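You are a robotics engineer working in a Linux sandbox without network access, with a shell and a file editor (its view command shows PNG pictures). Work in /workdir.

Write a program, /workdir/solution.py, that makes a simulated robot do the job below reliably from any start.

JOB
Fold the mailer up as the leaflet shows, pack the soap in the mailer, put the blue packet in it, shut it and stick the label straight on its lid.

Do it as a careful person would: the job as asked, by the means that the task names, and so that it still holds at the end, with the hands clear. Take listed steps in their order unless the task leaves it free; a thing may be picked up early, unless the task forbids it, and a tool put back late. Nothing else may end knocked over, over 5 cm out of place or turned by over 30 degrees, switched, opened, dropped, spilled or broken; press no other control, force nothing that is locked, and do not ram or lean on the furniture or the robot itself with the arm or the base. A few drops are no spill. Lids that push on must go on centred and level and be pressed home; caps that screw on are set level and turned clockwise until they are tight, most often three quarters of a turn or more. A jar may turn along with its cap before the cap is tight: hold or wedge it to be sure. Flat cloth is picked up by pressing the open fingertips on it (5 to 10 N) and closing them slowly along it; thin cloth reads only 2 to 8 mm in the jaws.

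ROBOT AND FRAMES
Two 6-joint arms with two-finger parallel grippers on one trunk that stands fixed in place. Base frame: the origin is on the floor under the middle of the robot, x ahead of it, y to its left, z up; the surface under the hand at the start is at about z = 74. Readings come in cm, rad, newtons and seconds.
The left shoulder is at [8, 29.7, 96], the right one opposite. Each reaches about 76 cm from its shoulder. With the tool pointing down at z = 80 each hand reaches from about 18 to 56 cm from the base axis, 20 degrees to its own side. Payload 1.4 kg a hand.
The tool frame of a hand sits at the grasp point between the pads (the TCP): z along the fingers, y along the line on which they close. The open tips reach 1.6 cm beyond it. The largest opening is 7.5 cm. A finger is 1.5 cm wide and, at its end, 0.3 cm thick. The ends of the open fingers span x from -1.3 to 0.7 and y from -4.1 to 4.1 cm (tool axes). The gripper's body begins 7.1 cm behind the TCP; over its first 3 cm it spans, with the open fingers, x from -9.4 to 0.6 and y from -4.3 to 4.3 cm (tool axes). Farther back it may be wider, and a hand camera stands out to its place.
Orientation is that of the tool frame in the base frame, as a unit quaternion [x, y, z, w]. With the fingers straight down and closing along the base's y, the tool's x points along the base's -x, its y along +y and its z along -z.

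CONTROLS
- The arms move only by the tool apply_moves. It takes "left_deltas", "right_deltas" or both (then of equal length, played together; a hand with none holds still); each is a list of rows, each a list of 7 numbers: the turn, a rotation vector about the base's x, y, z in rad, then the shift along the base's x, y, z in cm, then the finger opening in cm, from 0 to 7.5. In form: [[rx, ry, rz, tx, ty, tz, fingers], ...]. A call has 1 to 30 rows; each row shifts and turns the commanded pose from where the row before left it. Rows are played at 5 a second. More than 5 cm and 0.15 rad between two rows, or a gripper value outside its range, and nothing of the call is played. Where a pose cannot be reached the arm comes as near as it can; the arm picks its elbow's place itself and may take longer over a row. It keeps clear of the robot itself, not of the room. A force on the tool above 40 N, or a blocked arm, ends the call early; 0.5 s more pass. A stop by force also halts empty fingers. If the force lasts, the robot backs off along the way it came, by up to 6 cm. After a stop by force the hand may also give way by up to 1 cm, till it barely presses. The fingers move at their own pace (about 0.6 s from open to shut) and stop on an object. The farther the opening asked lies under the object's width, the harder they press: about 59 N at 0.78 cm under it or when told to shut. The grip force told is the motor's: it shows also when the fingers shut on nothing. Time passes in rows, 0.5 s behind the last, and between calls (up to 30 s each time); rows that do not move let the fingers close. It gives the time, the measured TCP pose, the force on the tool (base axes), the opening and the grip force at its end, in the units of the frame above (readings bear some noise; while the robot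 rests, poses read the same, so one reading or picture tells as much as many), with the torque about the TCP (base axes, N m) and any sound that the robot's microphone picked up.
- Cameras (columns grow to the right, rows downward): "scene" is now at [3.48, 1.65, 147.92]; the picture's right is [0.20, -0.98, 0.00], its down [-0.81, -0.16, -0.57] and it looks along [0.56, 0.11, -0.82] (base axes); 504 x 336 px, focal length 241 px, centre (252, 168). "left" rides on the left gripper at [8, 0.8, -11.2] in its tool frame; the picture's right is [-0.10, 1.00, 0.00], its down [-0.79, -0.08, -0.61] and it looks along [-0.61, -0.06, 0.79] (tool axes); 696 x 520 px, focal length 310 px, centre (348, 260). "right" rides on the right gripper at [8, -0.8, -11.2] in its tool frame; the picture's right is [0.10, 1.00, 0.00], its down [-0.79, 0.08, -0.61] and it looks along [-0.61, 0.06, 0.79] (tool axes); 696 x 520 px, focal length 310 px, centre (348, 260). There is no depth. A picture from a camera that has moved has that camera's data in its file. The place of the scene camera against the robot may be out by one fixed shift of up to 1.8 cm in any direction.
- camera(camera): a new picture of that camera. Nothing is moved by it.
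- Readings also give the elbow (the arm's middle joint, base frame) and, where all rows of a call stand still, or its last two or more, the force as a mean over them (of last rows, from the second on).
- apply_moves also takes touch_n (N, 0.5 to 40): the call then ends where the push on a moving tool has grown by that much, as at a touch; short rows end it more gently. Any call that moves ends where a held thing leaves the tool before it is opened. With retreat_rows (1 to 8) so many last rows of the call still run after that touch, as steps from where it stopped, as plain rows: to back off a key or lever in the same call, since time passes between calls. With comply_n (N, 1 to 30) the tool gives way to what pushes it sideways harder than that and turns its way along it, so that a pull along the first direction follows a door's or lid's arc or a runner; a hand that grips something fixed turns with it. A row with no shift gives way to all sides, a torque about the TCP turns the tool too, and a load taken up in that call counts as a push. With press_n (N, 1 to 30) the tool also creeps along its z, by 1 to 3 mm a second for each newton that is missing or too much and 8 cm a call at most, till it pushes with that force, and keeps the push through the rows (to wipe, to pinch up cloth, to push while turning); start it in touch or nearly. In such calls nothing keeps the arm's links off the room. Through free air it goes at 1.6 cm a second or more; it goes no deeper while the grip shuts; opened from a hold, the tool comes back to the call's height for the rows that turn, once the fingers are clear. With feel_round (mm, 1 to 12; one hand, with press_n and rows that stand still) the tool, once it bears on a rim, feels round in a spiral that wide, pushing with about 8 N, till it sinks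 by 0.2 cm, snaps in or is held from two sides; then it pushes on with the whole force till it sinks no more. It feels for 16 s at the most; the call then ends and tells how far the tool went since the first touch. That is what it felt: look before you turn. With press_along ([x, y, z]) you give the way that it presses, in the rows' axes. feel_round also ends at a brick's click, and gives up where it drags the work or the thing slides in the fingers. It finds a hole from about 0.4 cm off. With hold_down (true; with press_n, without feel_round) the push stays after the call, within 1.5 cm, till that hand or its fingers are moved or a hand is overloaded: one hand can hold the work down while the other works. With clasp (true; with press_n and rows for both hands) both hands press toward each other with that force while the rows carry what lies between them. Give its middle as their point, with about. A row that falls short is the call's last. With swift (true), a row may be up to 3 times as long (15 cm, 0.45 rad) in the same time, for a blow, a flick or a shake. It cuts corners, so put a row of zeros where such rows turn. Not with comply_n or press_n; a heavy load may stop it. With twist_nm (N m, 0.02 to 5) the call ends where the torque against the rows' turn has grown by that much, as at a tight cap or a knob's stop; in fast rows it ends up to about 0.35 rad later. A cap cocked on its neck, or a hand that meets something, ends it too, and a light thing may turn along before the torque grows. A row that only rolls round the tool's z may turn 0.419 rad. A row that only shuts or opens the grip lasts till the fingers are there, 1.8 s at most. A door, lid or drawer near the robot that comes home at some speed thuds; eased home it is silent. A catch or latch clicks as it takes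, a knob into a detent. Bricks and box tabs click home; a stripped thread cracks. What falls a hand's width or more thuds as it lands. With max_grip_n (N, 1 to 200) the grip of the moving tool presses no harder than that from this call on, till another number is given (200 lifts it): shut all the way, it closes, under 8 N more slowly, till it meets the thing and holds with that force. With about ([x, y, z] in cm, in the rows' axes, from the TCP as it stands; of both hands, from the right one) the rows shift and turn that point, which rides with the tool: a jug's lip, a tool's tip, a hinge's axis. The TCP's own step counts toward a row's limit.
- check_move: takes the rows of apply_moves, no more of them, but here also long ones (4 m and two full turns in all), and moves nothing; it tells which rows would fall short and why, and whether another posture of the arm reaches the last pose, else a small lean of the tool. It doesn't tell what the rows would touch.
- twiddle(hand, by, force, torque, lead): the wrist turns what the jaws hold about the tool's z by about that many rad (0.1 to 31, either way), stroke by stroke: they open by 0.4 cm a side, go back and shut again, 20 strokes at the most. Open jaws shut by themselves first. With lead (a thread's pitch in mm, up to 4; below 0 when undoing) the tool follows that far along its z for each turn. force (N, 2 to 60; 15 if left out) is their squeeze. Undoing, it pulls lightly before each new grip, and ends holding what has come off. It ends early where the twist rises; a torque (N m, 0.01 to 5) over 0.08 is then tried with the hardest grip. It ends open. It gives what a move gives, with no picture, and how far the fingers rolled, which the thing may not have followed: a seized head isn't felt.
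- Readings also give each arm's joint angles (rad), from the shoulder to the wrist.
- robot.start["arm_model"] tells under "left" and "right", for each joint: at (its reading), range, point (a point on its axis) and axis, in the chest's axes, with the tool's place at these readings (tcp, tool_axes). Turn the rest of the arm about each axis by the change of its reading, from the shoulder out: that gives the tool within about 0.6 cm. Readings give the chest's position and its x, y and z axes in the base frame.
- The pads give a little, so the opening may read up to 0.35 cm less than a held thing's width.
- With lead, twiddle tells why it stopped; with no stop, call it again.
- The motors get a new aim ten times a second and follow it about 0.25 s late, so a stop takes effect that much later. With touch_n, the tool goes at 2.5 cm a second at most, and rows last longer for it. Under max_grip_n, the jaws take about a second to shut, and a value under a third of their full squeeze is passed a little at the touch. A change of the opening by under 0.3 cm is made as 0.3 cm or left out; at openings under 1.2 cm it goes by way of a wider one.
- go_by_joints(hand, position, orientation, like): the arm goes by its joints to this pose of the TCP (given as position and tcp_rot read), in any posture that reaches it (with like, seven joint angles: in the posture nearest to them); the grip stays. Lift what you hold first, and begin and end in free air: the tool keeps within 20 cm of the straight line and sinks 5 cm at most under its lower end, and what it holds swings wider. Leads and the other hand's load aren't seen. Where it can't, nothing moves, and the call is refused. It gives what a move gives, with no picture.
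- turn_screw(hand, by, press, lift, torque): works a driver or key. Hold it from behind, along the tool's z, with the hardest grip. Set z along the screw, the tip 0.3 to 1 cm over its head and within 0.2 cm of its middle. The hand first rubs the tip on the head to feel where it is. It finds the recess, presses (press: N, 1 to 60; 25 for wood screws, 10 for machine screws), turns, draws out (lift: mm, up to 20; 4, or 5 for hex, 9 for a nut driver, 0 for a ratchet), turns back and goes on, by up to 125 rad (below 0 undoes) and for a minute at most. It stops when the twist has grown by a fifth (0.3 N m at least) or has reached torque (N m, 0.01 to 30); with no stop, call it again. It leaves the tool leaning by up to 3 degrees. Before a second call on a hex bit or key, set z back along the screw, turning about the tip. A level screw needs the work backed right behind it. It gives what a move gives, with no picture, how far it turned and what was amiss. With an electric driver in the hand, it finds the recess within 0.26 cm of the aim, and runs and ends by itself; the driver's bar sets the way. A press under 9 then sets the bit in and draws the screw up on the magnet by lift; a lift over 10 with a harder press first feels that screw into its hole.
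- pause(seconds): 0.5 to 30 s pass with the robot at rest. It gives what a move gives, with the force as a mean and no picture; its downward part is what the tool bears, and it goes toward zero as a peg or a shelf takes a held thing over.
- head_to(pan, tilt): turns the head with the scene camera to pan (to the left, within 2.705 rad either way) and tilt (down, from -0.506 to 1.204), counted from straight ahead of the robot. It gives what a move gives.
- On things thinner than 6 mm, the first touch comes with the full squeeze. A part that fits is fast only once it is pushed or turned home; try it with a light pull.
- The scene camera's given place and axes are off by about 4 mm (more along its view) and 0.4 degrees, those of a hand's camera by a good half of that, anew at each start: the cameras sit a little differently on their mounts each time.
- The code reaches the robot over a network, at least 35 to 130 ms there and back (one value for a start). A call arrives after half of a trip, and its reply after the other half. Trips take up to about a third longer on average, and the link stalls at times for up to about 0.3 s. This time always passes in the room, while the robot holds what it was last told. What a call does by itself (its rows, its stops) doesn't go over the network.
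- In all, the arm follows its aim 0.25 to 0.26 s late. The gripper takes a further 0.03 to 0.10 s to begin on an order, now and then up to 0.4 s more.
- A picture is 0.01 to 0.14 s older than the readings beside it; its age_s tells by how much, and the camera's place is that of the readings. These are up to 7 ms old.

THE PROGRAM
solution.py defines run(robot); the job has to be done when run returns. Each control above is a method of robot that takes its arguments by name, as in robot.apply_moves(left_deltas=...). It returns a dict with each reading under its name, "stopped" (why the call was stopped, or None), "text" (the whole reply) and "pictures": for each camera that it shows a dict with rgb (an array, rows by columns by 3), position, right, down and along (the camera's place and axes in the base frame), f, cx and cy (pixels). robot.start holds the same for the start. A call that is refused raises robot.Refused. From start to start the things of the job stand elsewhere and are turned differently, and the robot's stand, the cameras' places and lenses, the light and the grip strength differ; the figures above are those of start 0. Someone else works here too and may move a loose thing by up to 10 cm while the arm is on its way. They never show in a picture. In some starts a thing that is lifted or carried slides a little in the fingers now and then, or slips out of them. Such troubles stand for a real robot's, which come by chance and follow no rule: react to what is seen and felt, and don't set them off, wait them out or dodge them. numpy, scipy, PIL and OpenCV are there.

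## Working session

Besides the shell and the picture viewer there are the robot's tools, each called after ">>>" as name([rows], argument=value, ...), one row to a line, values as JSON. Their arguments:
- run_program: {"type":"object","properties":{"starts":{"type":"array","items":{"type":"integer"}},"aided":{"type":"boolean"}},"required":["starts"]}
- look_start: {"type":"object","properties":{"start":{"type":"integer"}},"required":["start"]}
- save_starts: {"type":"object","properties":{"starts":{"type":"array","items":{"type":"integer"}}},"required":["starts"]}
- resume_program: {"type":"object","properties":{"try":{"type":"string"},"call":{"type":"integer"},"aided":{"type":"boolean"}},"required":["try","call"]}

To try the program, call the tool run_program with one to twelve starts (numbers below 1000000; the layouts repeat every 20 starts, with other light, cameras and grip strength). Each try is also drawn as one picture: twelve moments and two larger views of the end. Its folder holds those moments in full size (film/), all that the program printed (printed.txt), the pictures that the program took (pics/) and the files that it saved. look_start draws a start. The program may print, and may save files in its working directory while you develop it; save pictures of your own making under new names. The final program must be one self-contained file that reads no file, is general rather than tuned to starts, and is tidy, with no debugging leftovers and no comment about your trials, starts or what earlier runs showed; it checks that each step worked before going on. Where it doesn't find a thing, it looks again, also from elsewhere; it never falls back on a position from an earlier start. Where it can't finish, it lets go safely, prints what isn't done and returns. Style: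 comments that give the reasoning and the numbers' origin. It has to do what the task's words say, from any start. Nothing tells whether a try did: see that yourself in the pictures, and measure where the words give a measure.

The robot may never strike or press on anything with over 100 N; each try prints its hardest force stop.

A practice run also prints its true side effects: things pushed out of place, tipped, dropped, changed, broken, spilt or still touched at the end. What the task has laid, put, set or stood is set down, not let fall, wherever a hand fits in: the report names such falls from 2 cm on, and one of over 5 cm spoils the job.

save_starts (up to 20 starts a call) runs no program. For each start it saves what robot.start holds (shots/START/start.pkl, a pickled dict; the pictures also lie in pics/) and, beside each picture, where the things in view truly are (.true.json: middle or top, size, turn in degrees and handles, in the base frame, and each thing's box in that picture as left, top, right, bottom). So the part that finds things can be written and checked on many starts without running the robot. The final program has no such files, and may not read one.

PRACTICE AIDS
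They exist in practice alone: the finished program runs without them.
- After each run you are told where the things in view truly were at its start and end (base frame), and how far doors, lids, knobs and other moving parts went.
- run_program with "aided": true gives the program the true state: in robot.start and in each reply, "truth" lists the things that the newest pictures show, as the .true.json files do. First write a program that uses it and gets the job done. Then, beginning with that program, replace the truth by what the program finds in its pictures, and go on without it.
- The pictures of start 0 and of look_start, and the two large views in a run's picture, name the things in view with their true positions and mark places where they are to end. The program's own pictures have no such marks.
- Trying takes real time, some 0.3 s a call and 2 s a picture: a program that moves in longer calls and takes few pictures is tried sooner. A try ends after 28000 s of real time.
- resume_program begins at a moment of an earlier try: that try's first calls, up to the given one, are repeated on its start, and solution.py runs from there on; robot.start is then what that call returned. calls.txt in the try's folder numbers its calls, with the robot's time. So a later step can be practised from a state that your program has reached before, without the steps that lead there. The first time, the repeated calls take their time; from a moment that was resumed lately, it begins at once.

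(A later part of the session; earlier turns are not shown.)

```bash
cd /workdir; ls dev dev/lib; wc -l dev/lib/*.py dev/*.py
```

```text
dev:
base0.py
base1.py
cal1.pkl
cal1.py
cal2.py
cal3.py
dbg.py
e.py
e1.py
kin.py
lg
lib
mk.sh
sheet.py
vv.py
vw.py
x.py

dev/lib:
a_geom.py
b_mailer.py
c_vision.py
d_rig.py
  195 dev/lib/a_geom.py
   85 dev/lib/b_mailer.py
  176 dev/lib/c_vision.py
  170 dev/lib/d_rig.py
   22 dev/base0.py
   53 dev/base1.py
   66 dev/cal1.py
   35 dev/cal2.py
   36 dev/cal3.py
   53 dev/dbg.py
   17 dev/e.py
   11 dev/e1.py
   36 dev/kin.py
   15 dev/sheet.py
   10 dev/vv.py
   28 dev/vw.py
   48 dev/x.py
 1056 total
```

```bash
cd /workdir; cat dev/lib/a_geom.py dev/lib/b_mailer.py dev/lib/d_rig.py
```

```text
import cv2
import numpy as np
from scipy.ndimage import map_coordinates
from scipy.optimize import least_squares
from scipy.spatial.transform import Rotation

TABLE = 74.0            # height of the table top; the calibration absorbs what it is off by
UP = np.array([0.0, 0.0, 1.0])


class Failed(Exception):
    """A step of the job could not be done."""


# --------------------------------------------------------------------------- geometry
# Poses are 4 x 4 matrices, lengths are in cm and angles in degrees (joints: rad).

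def shift(x=0.0, y=0.0, z=0.0):
    T = np.eye(4)
    T[:3, 3] = x, y, z
    return T


def turn(axis, degrees):
    """A turn about coordinate axis 0, 1 or 2."""
    c, s = np.cos(np.radians(degrees)), np.sin(np.radians(degrees))
    i, j = (axis + 1) % 3, (axis + 2) % 3
    T = np.eye(4)
    T[i, i], T[i, j], T[j, i], T[j, j] = c, -s, s, c
    return T


def rx(degrees):
    return turn(0, degrees)


def ry(degrees):
    return turn(1, degrees)


def rz(degrees):
    return turn(2, degrees)


def pose(rotation, position):
    T = shift(*position)
    T[:3, :3] = rotation
    return T


def twist(v):
    """The pose given by a shift and a rotation vector in degrees."""
    return pose(cv2.Rodrigues(np.radians(np.asarray(v[3:6], float)))[0], v[:3])


def inv(T):
    return pose(T[:3, :3].T, -T[:3, :3].T @ T[:3, 3])


def at(T, points):
    return np.asarray(points, float) @ T[:3, :3].T + T[:3, 3]


def step_between(A, B):
    """Shift and rotation vector (rad) from pose A to pose B, in the outer axes."""
    return B[:3, 3] - A[:3, 3], Rotation.from_matrix(B[:3, :3] @ A[:3, :3].T).as_rotvec()


def blend(A, B, t):
    d, w = step_between(A, B)
    return pose(cv2.Rodrigues(w * t)[0] @ A[:3, :3], A[:3, 3] + d * t)


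def on_table(x, y, yaw):
    return shift(x, y, TABLE) @ rz(yaw)


def wrap(degrees, period=360):
    return (degrees + period / 2) % period - period / 2


def unit(v):
    v = np.asarray(v, float)
    return v / np.maximum(np.linalg.norm(v, axis=-1, keepdims=True), 1e-9)


DOWN = ry(180)          # fingers down, hand camera toward the robot
TIP = 1.6               # the fingertips' reach beyond the TCP


# --------------------------------------------------------------------------- the arms

class Arm:
    """Kinematics of one arm, and the difference between its readings and the truth.

    The link lengths and joint ranges are those of robot.start["arm_model"].
    """

    UPPER, FORE, FORE_BEND, WRIST = 26.4, 25.224, 0.2402, 7.4
    HAND = np.array([4.4, 0.0, 16.63])
    LOW = np.array([-2.583, -1.536, 0.36, -1.536, 0.035, -2.059])    # elbow: short of straight
    HIGH = np.array([3.019, 2.059, 3.054, 1.536, 3.107, 2.059])
    # Likely size of each error: six joint zeros (degrees), the foot's place (cm), and the
    # camera's shift (cm) and turn (degrees) on its mount.
    SPREAD = np.array([1.2, 0.4, 0.5, 3, 3, 3, 1.0, 1.0, 0.4, 0.3, 0.3, 0.5, 0.2, 0.2, 0.2])
    SAG = np.radians(0.4)   # the wrist gives about this much under a level hand's weight

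    def __init__(self, name, start):
        self.name = name
        self.side = 1 if name == "left" else -1
        self.foot = np.array([6.0, 30.0 * self.side, 96.0])
        self.error = np.zeros(15)
        self.take_reading(start)
        self.command = self.reading.copy()      # the commanded pose, as the robot counts it
        self.gap_command = min(self.gap, 7.5)
        self.mount = inv(self.reading) @ camera_pose(start["pictures"][name])

    def take_reading(self, reply):
        rotation = Rotation.from_quat(reply[self.name + "_tcp_rot"]).as_matrix()
        self.reading = pose(rotation, reply[self.name + "_position"])
        self.force = np.array(reply[self.name + "_ft_force"], float)
        self.gap = float(reply[self.name + "_finger_gap"])

    def frames(self, q):
        """Poses of the shoulder, elbow, the two wrist joints and the TCP."""
        d = np.degrees(q)
        bend = np.degrees(self.FORE_BEND)
        shoulder = shift(*self.foot) @ rz(-self.side * d[0]) @ shift(x=2.0)
        elbow = shoulder @ ry(d[1]) @ shift(z=self.UPPER)
        wrist = elbow @ ry(d[2] - bend) @ shift(z=self.FORE)
        knuckle = wrist @ ry(d[3] + bend) @ shift(z=self.WRIST)
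        tcp = knuckle @ rx(self.side * (90 - d[4])) @ rz(-self.side * d[5]) @ shift(*self.HAND)
        return shoulder, elbow, wrist, knuckle, tcp

    def joints(self, T):
        """Inverse kinematics, elbow up. Beyond reach, the elbow angle falls out of range."""
        R = T[:3, :3]
        knuckle = T[:3, 3] - R @ self.HAND - self.foot
        yaw = np.arctan2(knuckle[1], knuckle[0])
        out = np.array([np.cos(yaw), np.sin(yaw), 0.0])
        pitch = (np.arctan2(R[:, 2] @ out, R[2, 2]) + 0.5) % (2 * np.pi) - 0.5
        swing = np.arcsin(np.clip(R[1, 2] * out[0] - R[0, 2] * out[1], -1, 1))
        axis = np.cos(pitch) * out - np.sin(pitch) * UP
        roll = np.arctan2(R[:, 1] @ axis, R[:, 0] @ axis)
        r = knuckle @ out - 2.0 - self.WRIST * np.sin(pitch)
        h = knuckle[2] - self.WRIST * np.cos(pitch)
        c = (r * r + h * h - self.UPPER ** 2 - self.FORE ** 2) / (2 * self.UPPER * self.FORE)
        bend = np.arccos(np.clip(c, -1, 1)) - max(c - 1, 0)
        lift = np.arctan2(r, h) - np.arctan2(self.FORE * np.sin(bend),
                                             self.UPPER + self.FORE * np.cos(bend))
        elbow = bend + self.FORE_BEND
        return np.array([-self.side * yaw, lift, elbow, pitch - lift - elbow,
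                         np.pi / 2 + self.side * swing, self.side * roll])

    def joint_errors(self, q, error):
        pitch = q[1] + q[2] + q[3]
        sag = [0, 0, 0, np.sin(pitch), -0.5 * np.cos(pitch) * np.cos(q[4]), 0]
        return np.radians(error[:6]) + self.SAG * np.array(sag)

    def to_true(self, reading, error=None):
        error = self.error if error is None else error
        q = self.joints(reading)
        return shift(*error[6:9]) @ self.frames(q + self.joint_errors(q, error))[-1]

    def motor_joints(self, T):
        """The joint readings at which the tool truly has pose T."""
        q = self.joints(shift(*-self.error[6:9]) @ T)
        return q - self.joint_errors(q, self.error)

    def to_reading(self, T):
        return self.frames(self.motor_joints(T))[-1]

    def camera_at(self, reading, error=None):
        error = self.error if error is None else error
        return self.to_true(reading, error) @ self.mount @ twist(error[9:])

    def slack(self, T):
        """How far (rad) the tightest joint is from its end with the tool at T."""
        q = self.motor_joints(T)
        return min((q - self.LOW).min(), (self.HIGH - q).min())

    @property
    def here(self):
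        return self.to_true(self.reading)

    @property
    def aim(self):
        return self.to_true(self.command)


def camera_pose(picture):
    return pose(np.array([picture["right"], picture["down"], picture["along"]]).T,
                picture["position"])


# --------------------------------------------------------------------------- the mailer
# Mailer frame: origin on the table under the middle of the floor panel, x along its length,
# y toward the lid. The outlines were measured on a top view of the flat blank.

CARD = 0.3
WALL_Y, LID_Y, TUCK_Y, TUCK_END = 5.15, 10.45, 20.42, 25.05
EAR_X, SIDE_X, RIM_X, INNER_X, INNER_END, WING_X = 8.98, 9.33, 14.62, 15.31, 20.36, 8.18


def _panels():
    """name -> (parent, hinge frame whose x is the crease, outline on the flat blank)."""
    def both(half):
        return half + [(-x, y) for x, y in half[::-1]]

    def hinge(x, y, yaw):
        return shift(x, y, CARD / 2) @ rz(yaw)

    panels = {
        "floor": (None, None, both([(SIDE_X, -WALL_Y), (SIDE_X, WALL_Y)])),
        "front": ("floor", hinge(0, -WALL_Y, 180),
                  both([(0.5, -9.45), (1.05, -10.4), (EAR_X, -10.4), (EAR_X, -WALL_Y)])),
        "back": ("floor", hinge(0, WALL_Y, 0), both([(EAR_X, WALL_Y), (EAR_X, LID_Y)])),
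        "lid": ("back", hinge(0, LID_Y, 0), both([(WING_X, LID_Y), (WING_X, TUCK_Y)])),
        "tuck": ("lid", hinge(0, TUCK_Y, 0),
                 both([(7.75, TUCK_Y), (7.7, 23.47), (7.05, 24.46), (6.09, TUCK_END)])),
    }
    ear = [(EAR_X, 5.42), (13.4, 5.42), (13.7, 5.75), (13.7, 8.63), (11.2, 10.08), (EAR_X, 10.23)]
    wing = [(WING_X, 10.65), (9.56, 11.04), (11.06, 12.44), (12.57, 14.82), (12.57, 18.19),
            (WING_X, 19.74)]
    for s, tag in ((1, "+"), (-1, "-")):
        for name, parent, x, outline in (
                ("front ear", "front", EAR_X, [(x, -y) for x, y in ear[::-1]]),
                ("back ear", "back", EAR_X, ear),
                ("wing", "lid", WING_X, wing),
                ("side", "floor", SIDE_X, [(SIDE_X, -5.3), (RIM_X, -5.3), (RIM_X, 5.3), (SIDE_X, 5.3)]),
                ("rim", "side" + tag, RIM_X,
                 [(RIM_X, -4.9), (INNER_X, -4.87), (INNER_X, 4.87), (RIM_X, 4.9)]),
                ("inner", "rim" + tag, INNER_X,
                 [(INNER_X, -4.87), (INNER_END, -4.59), (INNER_END, 4.59), (INNER_X, 4.87)])):
            panels[name + tag] = (parent, hinge(s * x, 0, -90 * s),
                                  [(s * u, v) for u, v in outline][::s])
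    return {name: (parent, frame, np.array(outline))
            for name, (parent, frame, outline) in panels.items()}


PANELS = _panels()


class Mailer:
    """Where the mailer lies and how far each crease is folded."""

    def __init__(self, x, y, yaw):
        self.state = dict.fromkeys(PANELS, 0.0)
        self.state.update(x=x, y=y, yaw=yaw)

    def __getitem__(self, key):
        return self.state[key]

    def changed(self, changes):
        other = Mailer(0, 0, 0)
        other.state = {**self.state, **changes}
        return other

    @property
    def frame(self):
        return on_table(self["x"], self["y"], self["yaw"])

    def placements(self):
        """For each panel, the pose that takes flat-blank coordinates to the room."""
        placed = {}
        for name, (parent, hinge, _) in PANELS.items():
            if parent is None:
                placed[name] = self.frame
            elif self[name]:
                placed[name] = placed[parent] @ hinge @ rx(self[name]) @ inv(hinge)
            else:
                placed[name] = placed[parent]
        return placed

    def crease(self, name):
        """Frame of a panel's crease: x along it, y along the panel while it is unfolded."""
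        parent, hinge, _ = PANELS[name]
        return self.placements()[parent] @ hinge


# --------------------------------------------------------------------------- moving

class Rig:
    """The robot, moved and read in true (calibrated) coordinates."""

    def __init__(self, robot):
        self.robot = robot
        self.left, self.right = Arm("left", robot.start), Arm("right", robot.start)
        self.arms = self.left, self.right
        self.reply = robot.start
        self.scene_fix = np.eye(4)

    def note(self, reply):
        self.reply = reply
        for arm in self.arms:
            arm.take_reading(reply)
        return reply

    def rows(self, ways, speed):
        """Rows that take each arm through its (pose, gap) waypoints, in step with the other.

        speed is in cm a second; a hand turns 3 degrees in the time that it goes 1 cm.
        """
        rows = {arm: [] for arm in ways}
        ends = {arm: [] for arm in ways}
        last = {arm: (arm.command, arm.gap_command) for arm in ways}
        for k in range(max(map(len, ways.values()))):
            legs, count = {}, 1
            for arm, way in ways.items():
                T, gap = way[k] if k < len(way) else (None, None)
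                A, B = last[arm][0], last[arm][0] if T is None else arm.to_reading(T)
                last[arm] = B, last[arm][1] if gap is None else float(gap)
                legs[arm] = A, B
                d, w = map(np.linalg.norm, step_between(A, B))
                count = max(count, int(np.ceil(max(d / min(speed / 5, 4.8),
                                                   w / min(np.radians(3 * speed / 5), 0.14)))))
            for arm, (A, B) in legs.items():
                d, w = step_between(A, B)
                rows[arm] += [[*map(float, w / count), *map(float, d / count), last[arm][1]]] * count
                ends[arm] += [blend(A, B, (i + 1) / count) for i in range(count)]
        return rows, ends

    def follow(self, ways, speed=10.0, **options):
        """Play the waypoints. Returns why the robot stopped early, or None."""
        rows, ends = self.rows(ways, speed)
        for k in range(0, len(next(iter(rows.values()))), 30):
            part = {arm.name + "_deltas": rows[arm][k:k + 30] for arm in ways}
            stopped = self.note(self.robot.apply_moves(**part, **options))["stopped"]
            for arm in ways:
                arm.command = arm.reading.copy() if stopped else ends[arm][k:k + 30][-1]
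                arm.gap_command = rows[arm][k:k + 30][-1][6]
            if stopped:
                return stopped
        return None

    def go(self, arm, T=None, gap=None, speed=10.0, **options):
        return self.follow({arm: [(T, gap)]}, speed, **options)

    def settle(self, arm, T, within=0.08):
        """In free air: take out what friction and sag leave between the aim and the tool."""
        for _ in range(3):
            if np.linalg.norm(at(arm.here, [0, 0, TIP]) - at(T, [0, 0, TIP])) < within:
                break
            arm.command = blend(arm.command, arm.reading, 0.7)
            self.go(arm, T)

    def swing(self, arm, T, gap=None):
        """Waypoints to T along which the joints turn evenly, and so stay within their ranges."""
        a, b = arm.joints(arm.command), arm.motor_joints(T)
        count = int(np.abs(b - a).max() / 0.1) + 1
        return [(arm.to_true(arm.frames(a + (b - a) * (k + 1) / count)[-1]), gap)
                for k in range(count)]

    def wait(self, seconds=0.5):
        self.note(self.robot.pause(seconds=seconds))

    def look(self, arm):
        picture = self.robot.camera(camera=arm.name)["pictures"][arm.name]
        reading = camera_pose(picture) @ inv(arm.mount)
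        view = View(picture, arm.camera_at(reading))
        view.reading = reading
        return view

    def overview(self):
        picture = self.robot.camera(camera="scene")["pictures"]["scene"]
        return View(picture, camera_pose(picture) @ self.scene_fix)

    def rest_pose(self, arm):
        """High and to the side: clear of the table's things and of the scene camera's view."""
        return shift(22, 52 * arm.side, 96) @ rz(50 * arm.side) @ DOWN


# --------------------------------------------------------------------------- calibration

def calibration_poses(arm, target, count):
    """Tool poses whose camera looks at the target, with wrist postures as unlike as can be."""
    rng = np.random.default_rng(0)
    options = []
    for _ in range(1500):
        R = rz(rng.uniform(-180, 180)) @ rx(rng.uniform(-35, 35)) @ ry(rng.uniform(-35, 25)) @ DOWN
        sight = R[:3, :3] @ unit([-0.4, 0, 0.92])       # the middle of what the fingers leave free
        T = shift(*(target - rng.uniform(22, 32) * sight - at(R, arm.mount[:3, 3]))) @ R
        hand = at(T, [[0, 0, 0], [10, 0, -12], [-9, 0, -8], [-4, 0, -20]])
        # Over the label feeder, and short of the leaflet that stands behind the blank.
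        if T[2, 3] > TABLE + 11 and hand[:, 0].max() < 54 and hand[:, 0].min() > 20 \
                and sight[2] < -0.65 and arm.slack(T) > 0.2:
            options.append(T)
    if len(options) < count:
        raise Failed("the mailer lies out of the hands' reach")
    postures = np.array([arm.joints(T) * [1.5, 1, 1, 1.5, 1.5, 0.7] for T in options])
    chosen = [int(np.argmax([T[2, 3] - 10 * T[2, 2] for T in options]))]
    while len(chosen) < count:
        chosen.append(int(np.linalg.norm(postures[:, None] - postures[chosen], axis=2).min(1).argmax()))
    return [options[k] for k in sorted(chosen, key=lambda k: postures[k, 5])]


def fit_errors(arms, shots, mailer):
    """Fit the arms' errors and the blank's place to camera poses measured against the blank.

    Each shot is (arm, tool reading, camera pose in the blank's frame, weights). Returns the
    blank and how badly each shot fits.
    """
    def unpack(v):
        errors = {arm: v[3 + 15 * k:18 + 15 * k] * Arm.SPREAD for k, arm in enumerate(arms)}
        return errors, Mailer(mailer["x"] + 3 * v[0], mailer["y"] + 3 * v[1], mailer["yaw"] + 3 * v[2])

    def misses(v):
        errors, blank = unpack(v)
        rows = []
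        for arm, reading, camera, weights in shots:
            d, w = step_between(np.eye(4), inv(blank.frame @ camera) @ arm.camera_at(reading, errors[arm]))
            rows.append(weights @ np.r_[d, np.degrees(w)])
        return np.array(rows)

    v = np.concatenate([np.zeros(3)] + [arm.error / Arm.SPREAD for arm in arms])
    v = least_squares(lambda v: np.r_[misses(v).ravel(), v], v, max_nfev=5).x
    errors, blank = unpack(v)
    for arm in arms:
        arm.error = errors[arm]
    return blank, np.sqrt((misses(v) ** 2).mean(1))


def calibrate(rig):
    """Find the flat blank and use it as a target to learn where hands and cameras truly are."""
    rig.follow({arm: rig.swing(arm, rig.rest_pose(arm), 0) for arm in rig.arms}, 22)
    rig.note(rig.robot.head_to(pan=0.1, tilt=1.05))
    scene = rig.overview()
    told = scene.camera
    blank = find_blank(scene)
    if blank is None:
        raise Failed("no flat mailer in sight")
    blank, _ = fit_mailer([scene], blank, dict(x=2, y=2, yaw=5), (4, 3))
    shots = []
    for arm in rig.arms:
        for T in calibration_poses(arm, at(blank.frame, [0, 4, 0]), 7):
            rig.follow({arm: rig.swing(arm, T) + [(None, None)] * 2}, 22)
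            view = rig.look(arm)
            weights = locate_camera(view, blank, (40, 25, 12, 5, 3))
            if weights is not None:
                shots.append((arm, view.reading, inv(blank.frame) @ view.camera, weights))
                if sum(shot[0] is arm for shot in shots) == 1:
                    blank, _ = fit_errors(rig.arms, shots, blank)
        rig.follow({arm: rig.swing(arm, rig.rest_pose(arm))}, 22)
    blank, misses = fit_errors(rig.arms, shots, blank)
    log("cal", misses, blank["x"], blank["y"], blank["yaw"], "\n", rig.left.error, "\n", rig.right.error)
    locate_camera(scene, blank, (8, 4, 3))
    rig.scene_fix = inv(told) @ scene.camera
    return blank
```

```bash
cd /workdir; cat dev/lib/c_vision.py; cat dev/dbg.py dev/x.py dev/e.py dev/mk.sh dev/lg
```

```text
# --------------------------------------------------------------------------- seeing

class View:
    """A picture together with the pose of the camera that took it."""

    def __init__(self, picture, camera):
        self.rgb = np.asarray(picture["rgb"], np.float32)
        self.camera = camera
        self.f = picture["f"]
        self.centre = np.array([picture["cx"], picture["cy"]]) - 0.5
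        self.soft = cv2.GaussianBlur(self.rgb, (0, 0), 0.8)
        # Card is redder than it is green, the table top the other way round, and greys are
        # neither. Dividing by the brightness takes shadows out.
        red, green = self.soft[..., 0], self.soft[..., 1]
        self.hue = (red - green) / (red + green + 20)
        self.warmth = red - self.soft[..., 2]

    def pixels(self, points, camera=None):
        p = at(inv(self.camera if camera is None else camera), points)
        return p[..., :2] / np.maximum(p[..., 2:], 0.1) * self.f + self.centre

    def on_level(self, pixels, z):
        """Where the rays through these pixels meet the level plane at height z."""
        flat = (np.asarray(pixels, float) - self.centre) / self.f
        rays = np.concatenate([flat, np.ones_like(flat[..., :1])], -1) @ self.camera[:3, :3].T
        return self.camera[:3, 3] + rays * (z - self.camera[2, 3]) / np.minimum(rays[..., 2:], -1e-3)

    def sample(self, image, pixels):
        return map_coordinates(image, [pixels[..., 1], pixels[..., 0]], order=1, cval=np.nan)

    def top_view(self, image, z):
        """An image laid onto the level plane z, over the map of the table."""
        uv = self.pixels(np.dstack([MAP_XY, np.full(MAP_XY.shape[:2], z)])).astype(np.float32)
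        return cv2.remap(image, uv[..., 0], uv[..., 1], cv2.INTER_LINEAR)


CARD_HUE, TABLE_HUE = 0.035, -0.05      # card reads about 0.10, the table about -0.12
MAP_STEP, MAP_ORIGIN = 0.4, np.array([-10.0, -70.0])
MAP_XY = np.dstack(np.meshgrid(np.arange(250), np.arange(350))) * MAP_STEP + MAP_ORIGIN


def find_blank(view):
    """Match the flat blank's shape to the card-coloured part of a top view."""
    hue = view.top_view(view.hue, TABLE + CARD)
    votes = ((hue > CARD_HUE) & (hue < 0.25)).astype(np.float32) - (hue < TABLE_HUE)
    half = int(29 / MAP_STEP)
    votes = cv2.copyMakeBorder(votes, half, half, half, half, cv2.BORDER_CONSTANT, value=0)
    best = (0.0, None)
    for yaw in range(-180, 180, 3):
        shape = np.zeros((2 * half + 1,) * 2, np.float32)
        for _, _, outline in PANELS.values():
            corners = outline @ rz(yaw)[:2, :2].T / MAP_STEP + half
            cv2.fillPoly(shape, [np.round(corners).astype(np.int32)], 1.0)
        # Only a band along the outline counts: card within it, table without.
        band = np.ones((11, 11))
        pattern = 2 * shape - cv2.erode(shape, band) - cv2.dilate(shape, band)
        _, score, _, place = cv2.minMaxLoc(cv2.matchTemplate(votes, pattern, cv2.TM_CCORR))
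        score /= np.abs(pattern).sum()
        if score > best[0]:
            best = (score, Mailer(*(MAP_ORIGIN + MAP_STEP * np.array(place)), yaw))
    return best[1] if best[0] > 0.45 else None


def _edge_samples():
    """For each panel, points 6 mm apart along its outline and their outward normals."""
    samples = {}
    for name, (_, _, outline) in PANELS.items():
        points, normals = [], []
        for a, b in zip(outline, np.roll(outline, -1, 0)):
            count = int(np.linalg.norm(b - a) / 0.6)
            if count > 1:
                points += [a + (b - a) * (k + 0.5) / count for k in range(count)]
                normals += [unit([b[1] - a[1], a[0] - b[0], 0])] * count
        samples[name] = np.c_[points, np.zeros(len(points))], np.array(normals)
    return samples


EDGE_SAMPLES = _edge_samples()


class Outline:
    """The mailer's outline against the table in one view, paired with edges in the picture."""

    def __init__(self, view, mailer, reach):
        self.view = view
        placed = mailer.placements()
        cover = np.zeros(view.hue.shape, np.uint8)
        names, points, inner, outer, along = [], [], [], [], []
        for index, (name, T) in enumerate(placed.items()):
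            # The cut edges are dark, so what shows is the outline of the face toward the camera.
            face = CARD if at(inv(T), view.camera[:3, 3])[2] > 0 else 0.0
            outline = PANELS[name][2]
            corners = view.pixels(at(T, np.c_[outline, np.full(len(outline), face)]))
            cv2.fillPoly(cover, [np.round(corners.clip(-9e3, 9e3)).astype(np.int32)], 1)
            p, n = EDGE_SAMPLES[name]
            p = p + [0, 0, face]
            names += [index] * len(p)
            points.append(p)
            inner.append(at(T, p))
            outer.append(at(T, p + 0.02 * n))
            along.append(at(T, p + 0.02 * np.cross(UP, n)))
        uv = view.pixels(np.vstack(inner))
        normal = unit(view.pixels(np.vstack(along)) - uv)[:, ::-1] * [1, -1]
        normal *= np.sign(((view.pixels(np.vstack(outer)) - uv) * normal).sum(1))[:, None]
        free = view.sample(cover.astype(np.float32), uv + 3 * normal) == 0
        uv, normal = uv[free], normal[free]

        # Along each normal, take the steepest fall in warmth that has card within and table without.
        offsets = np.arange(-reach - 7, reach + 7.1, 0.5)
        line = uv[:, None] + offsets[:, None] * normal[:, None]
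        warmth, hue = view.sample(view.warmth, line), view.sample(view.hue, line)
        fall = np.nan_to_num(np.roll(warmth, 1, 1) - np.roll(warmth, -1, 1))
        fits = (np.roll(hue, 6, 1) > CARD_HUE) & (
            np.fmin(np.roll(hue, -7, 1), np.roll(hue, -14, 1)) < TABLE_HUE)
        score = fall * fits * (np.abs(offsets) <= reach)
        rows, k = np.arange(len(uv)), score.argmax(1)
        a, b, c = fall[rows, k - 1], fall[rows, k], fall[rows, k + 1]
        fine = np.clip(0.25 * (a - c) / np.minimum(a - 2 * b + c, -1e-6), -0.5, 0.5)
        found = score[rows, k] > 3
        self.panel = np.array(names)[free][found]
        self.points = np.vstack(points)[free][found]
        self.normal = normal[found]
        self.seen = (uv + normal * (offsets[k] + fine)[:, None])[found]

    def misses(self, mailer, camera=None):
        """Pixels between each outline point and the edge that it was paired with."""
        T = np.array(list(mailer.placements().values()))[self.panel]
        points = np.einsum("nij,nj->ni", T[:, :3, :3], self.points) + T[:, :3, 3]
        return ((self.view.pixels(points, camera) - self.seen) * self.normal).sum(1)


def soften(misses, scale):
    """Residuals whose squares grow only slowly beyond scale, so wrong pairs do little harm."""
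    return np.sign(misses) * np.sqrt(np.log1p((misses / scale) ** 2))


def locate_camera(view, mailer, reaches):
    """Move view.camera until the known mailer fits the picture.

    Returns how well each direction of the pose is pinned down (a weight matrix), or None.
    """
    for reach in reaches:
        outline, start, scale = Outline(view, mailer, reach), view.camera, max(0.5, reach / 6)
        fit = least_squares(lambda v: np.r_[soften(outline.misses(mailer, start @ twist(v)), scale),
                                            v * [0.5, 0.5, 0.5, 0.2, 0.2, 0.2]],
                            np.zeros(6), max_nfev=12)
        view.camera = start @ twist(fit.x)
    good = np.abs(outline.misses(mailer)) < 0.7
    if good.sum() < 70 or good.mean() < 0.75:
        return None
    # The arm repeats its pose to about 0.4 mm and 0.08 degrees, however sharp the picture is.
    spread = np.linalg.inv(fit.jac.T @ fit.jac) + np.diag([0.04] * 3 + [0.08] * 3) ** 2
    return np.linalg.cholesky(np.linalg.inv(spread)).T


def fit_mailer(views, mailer, spreads, reaches=(16, 8, 4, 3)):
    """Adjust the parts of the mailer's state named in spreads (their likely errors) to the views.

    Returns the new state and, for each panel, how many of its outline points agree with it.
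    """
    keys = list(spreads)
    scales = np.array([spreads[k] for k in keys])
    start = np.array([mailer[k] for k in keys])
    v = np.zeros(len(keys))

    def state(v):
        return mailer.changed(dict(zip(keys, start + v * scales)))

    for reach in reaches:
        outlines, scale = [Outline(view, state(v), reach) for view in views], max(1.0, reach / 4)
        v = least_squares(lambda v: np.concatenate(
            [soften(o.misses(state(v)), scale) for o in outlines] + [0.7 * v]), v, max_nfev=10).x
    agreeing = np.concatenate([o.panel[np.abs(o.misses(state(v))) < 2] for o in outlines])
    return state(v), dict(zip(PANELS, np.bincount(agreeing, minlength=len(PANELS))))


import pickle, os, time
np.set_printoptions(precision=2,suppress=True,linewidth=220)
def log(*a):
    with open('log.txt','a') as f: print(*[round(float(x),2) if isinstance(x,(float,np.floating)) else x for x in a],file=f)
TN={'front wall':'front','back wall':'back','lid':'lid','tuck flap':'tuck'}
for _s,_t in(('right','+'),('left','-')):
    for _a,_b in(('front ear','front ear'),('back ear','back ear'),('lid wing','wing'),('outer wall','side'),('wall top','rim'),('inner wall','inner')): TN[_s+' '+_a]=_b+_t
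def truth(reply):
    o={}; piv={}
    for t in reply.get('truth',[]):
        if t['name']=='mailer': o.update(x=t['centre'][0],y=t['centre'][1],yaw=t['yaw'],tilt=t['tilt'],z=round(t['centre'][2]-74.15,2))
        elif t['name'][7:] in TN: o[TN[t['name'][7:]]]=t['now']; piv[TN[t['name'][7:]]]=t['pivot']
    if 'x' in o and len(piv)>3 and o['tilt']<2:
        pl=Mailer(0,0,0).changed({k:o[k] for k in piv}).placements(); A=[[0,0]]; B=[[o['x'],o['y']]]
        for k,p in piv.items():
            par,h,_=PANELS[k]; q=par; ok=True
            while q!='floor': ok&=q in piv; q=PANELS[q][0]
            if ok: A.append(at(pl[par],h[:3,3]+[0,15.435 if 'wing' in k else 7.8 if 'back ear' in k else -7.8 if 'front ear' in k else 0,0])[:2]); B.append(p[:2])
        A=np.array(A)@[1,1j]; B=np.array(B)@[1,1j]; r=np.sum((B-B.mean())*np.conj(A-A.mean()))+150*np.exp(1j*np.radians(o['yaw'])); r/=abs(r); c=B.mean()-r*A.mean()
        o.update(x=c.real,y=c.imag,yaw=np.degrees(np.angle(r)))
    return o
def ab(k): return k.replace('front ear','fe').replace('back ear','be')
def fmt(st): return ' '.join(f'{ab(k)}={v:.1f}' if k in('x','y','z','yaw') else f'{ab(k)}={v:.0f}' for k,v in sorted(st.items(),key=lambda kv:(kv[0] not in('x','y','yaw'),kv[0])) if abs(v)>0.55 or k in('x','y'))
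def rep(rig,tag,*arms):
    L=rig.reply
    ex=[l[:70] for l in L['text'].split('\n') if not l.startswith(('left','right','time','chest','head'))]
    s=''
    for a in arms:
        d,w=step_between(a.command,a.reading)
        s+=f" {a.name[0]}:e{np.round(d,2).tolist()} {np.degrees(np.linalg.norm(w)):.1f} F{np.round(a.force).astype(int).tolist()} g{a.gap}".replace(', ',',')
    log(f"{L.get('time')} {tag}{s} | {fmt(truth(L))}",*ex)
class Spy:
    """counts calls and keeps every picture with its truth"""
    def __init__(s,robot,n=0): s._r=robot; s.start=robot.start; s.Refused=robot.Refused; s.n=n; s.cam=None
    def __getattr__(s,k):
        f=getattr(s._r,k)
        def g(**kw):
            s.n+=1; r=f(**kw)
            if k=='camera': s.cam=r
            return r
        return g
def keep(rig,tag,**extra):
    pickle.dump(dict(n=rig.robot.n,fix=rig.scene_fix,reply={k:v for k,v in rig.reply.items() if k!='pictures'},arms={a.name:dict(a.__dict__) for a in rig.arms},**extra),open(f'keep_{tag}.pkl','wb')); log('KEEP',tag,'call',rig.robot.n)
def restore(robot,path):
    d=pickle.load(open('/workdir/runs/'+path,'rb'))
    rig=Rig.__new__(Rig); rig.robot=Spy(robot,d['n']); rig.scene_fix=d['fix']; rig.reply=d['reply']
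    rig.left,rig.right=Arm.__new__(Arm),Arm.__new__(Arm); rig.arms=rig.left,rig.right
    rig.left.__dict__.update(d['arms']['left']); rig.right.__dict__.update(d['arms']['right'])
    return rig,d
def snap(rig,arm,tag):
    v=rig.look(arm) if arm else rig.overview()
    pickle.dump(dict(rgb=v.rgb.astype(np.uint8),camera=v.camera,f=v.f,cx=v.centre[0]+.5,cy=v.centre[1]+.5,truth=rig.robot.cam.get('truth')),open(f'view_{rig.robot.n:03d}_{tag}.pkl','wb'))
    log('   pic',rig.robot.n,tag,fmt(truth(rig.robot.cam))); return v
HEEL,TOE=-0.85,0.7
def hand(x,y,z,yaw=0,lean=0,pitch=0,gap=0,tip=0.0,finger=0):
    """finger=1: outer finger's inner face at the point, -1 inner finger"""
    return shift(x,y,z)@rz(yaw)@ry(lean)@rx(pitch)@rz(90)@DOWN@shift(-tip,finger*gap/2,-TIP),gap
MX=np.diag([-1.,1,1,1]); MY=np.diag([1.,-1,1,1])
def place(m,arm,way):
    return [(None if T is None else m.frame@(T if arm.side<0 else MX@T@MY),g) for T,g in way]
def tipof(m,arm,tip=0,finger=0):
    T=inv(m.frame)@arm.here
    if arm.side>0: T=MX@T@MY
    return at(T,[tip,-finger*arm.gap/2,TIP])
def tm(rig):
    t=truth(rig.reply); return Mailer(0,0,0).changed({**t,'x':t['x']+0.45,'y':t['y']-0.22})
def press(rig,arm,n,rows=6):
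    rig.note(rig.robot.apply_moves(**{arm.name+'_deltas':[[0]*6+[arm.gap_command]]*rows},press_n=n,press_along=[0,0,-1],hold_down=True)); rep(rig,'press',arm)
def hold(rig,m,arm,h,n=25):
    (T,gap),=place(m,arm,[h])
    rig.follow({arm:rig.swing(arm,shift(z=7)@T,gap)},22); rig.go(arm,shift(z=0.3)@T); press(rig,arm,n)
def unhold(rig,arm,z=4):
    rig.go(arm,shift(z=z)@arm.aim); arm.command=arm.reading.copy()
def under(rig,arm,panel,finger):
    m=tm(rig); T=inv(m.placements()[panel])@arm.here
    if arm.side>0: T=MX@T@MY
    return at(T,[[HEEL,-finger*arm.gap/2,TIP],[TOE,-finger*arm.gap/2,TIP]])
def scoop(rig,m,arm,x,y,yaw,s,panel,steps,gap=4,comp=1.3,clear=0.1,rise=0.12):
    E=shift(x,y)@rz(yaw); z0=0
    def H(d,z,lean,pitch,tw):
        T,g=hand(s*d,0,z+z0,s*tw,s*lean,pitch,gap,HEEL,s); return E@T,g
    P=lambda *w: place(m,arm,[H(*k) for k in w])
    rig.follow({arm:rig.swing(arm,*P((0.7,4,8,0,4))[0])},22); rig.follow({arm:P((0.7,0.6,8,0,4))}); rig.settle(arm,P((0.7,0.6,8,0,4))[0][0])
    rig.follow({arm:P((0.7,-0.7,8,0,4))},0.7,touch_n=4)
    z0=tipof(m,arm,HEEL,s)[2]; rep(rig,f'touch {z0:.2f}',arm)
    rig.follow({arm:P((0.7,clear,8,0,4),(0.05,clear,8,0,4),(-comp,clear+rise*comp,8,0,4))},1.5); rep(rig,f'push {under(rig,arm,panel,s).ravel()}',arm)
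    for w in steps:
        rig.follow({arm:P(w)},4); rep(rig,f'{under(rig,arm,panel,s).ravel()}',arm)
        if under(rig,arm,panel,s)[:,2].min()>0.5: break
    return under(rig,arm,panel,s)[:,2].min()<0
def drag(rig,goal,h):
    for _ in range(4):
        m=tm(rig); e=np.array(goal)-[m['x'],m['y'],m['yaw']]
        if np.hypot(*e[:2])<1.5 and abs(e[2])<5: break
        e=e*[1.1,1.1,1.4]+np.r_[1.3*unit(e[:2]),0]
        P=lambda a,t: shift(z=0.3)@place(Mailer(*(e*t+[m['x'],m['y'],m['yaw']])),a,[h])[0][0]
        rig.follow({a:rig.swing(a,shift(z=6)@P(a,0),0) for a in rig.arms},22)
        rig.follow({a:[(P(a,0),0)] for a in rig.arms})
        rig.follow({a:[(None,None)]*5+[(P(a,t),0) for t in np.linspace(0,1,7)[1:]]+[(None,None)] for a in rig.arms},4,press_n=5,press_along=[0,0,-1]); rep(rig,f'drag',*rig.arms)
        rig.follow({a:[(shift(z=3)@a.here,0)] for a in rig.arms}); rep(rig,'up')
        for a in rig.arms: a.command=a.reading.copy()
def run(robot):
    rig,d=restore(robot,'024_start3/keep_back.pkl'); L,R=rig.arms; m=tm(rig)
    unhold(rig,R); rig.follow({L:place(m,L,[hand(24,8,14,0,20,0),hand(24,0,10,90,0,12)])},15)
    drag(rig,(39,4,-90),hand(13,-1,0.3,90,0,12,0,TOE)); m=tm(rig)
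    rig.follow({R:place(m,R,[hand(13,-8,6,90,0,12)])},15)
    hold(rig,m,L,hand(6,1,0.3,90,-3,18,0,TOE),30); snap(rig,L,'a'); rig.wait(); keep(rig,'held')
    for comp,clear,rise in((1.6,0.03,0.05),(2.2,0.03,0.05),(2.2,0.03,0.12),(3,0.03,0.1)):
        if scoop(rig,tm(rig),R,5.5,-10.4,90,-1,'front',[(-comp,0.6,8,0,4),(-comp,0.9,8,0,4),(-comp,1.2,8,12,0),(-comp,1.7,12,22,-6),(-comp,2.3,15,22,-6)],4,comp,clear,rise): break
    else: return
    m=tm(rig)
    def A(w):
        r=np.interp(w,[30,70],[4.0,4.4]); return hand(7,-WALL_Y-r*np.cos(np.radians(w)),r*np.sin(np.radians(w))+0.15,90,np.interp(w,[60,120],[-18,0]),25,4,TOE,-1)
    for w in (30,45,60,80,100,120,135,142,148):
        rig.follow({R:place(m,R,[A(w)])},4); rep(rig,f'w{w} {under(rig,R,"front",-1)[1]}',R)
    rig.wait(20); snap(rig,None,'a')
    rig.follow({R:place(m,R,[A(w) for w in range(140,60,-10)]+[(shift(z=5)@A(70)[0],4)])},6); rep(rig,'rel',R)
    snap(rig,R,'a'); rig.wait(); keep(rig,'front')
#!/bin/bash
cd /workdir; cat dev/lib/*.py dev/dbg.py "$@" > solution.py; python3 -c "import ast;ast.parse(open('solution.py').read())"
#!/bin/bash
cd /workdir; d=$(ls -d runs/* | tail -1); echo $d; cat $d/log.txt | tail -n ${1:-200} | cut -c1-${2:-250}; tail -n 8 $d/printed.txt
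```

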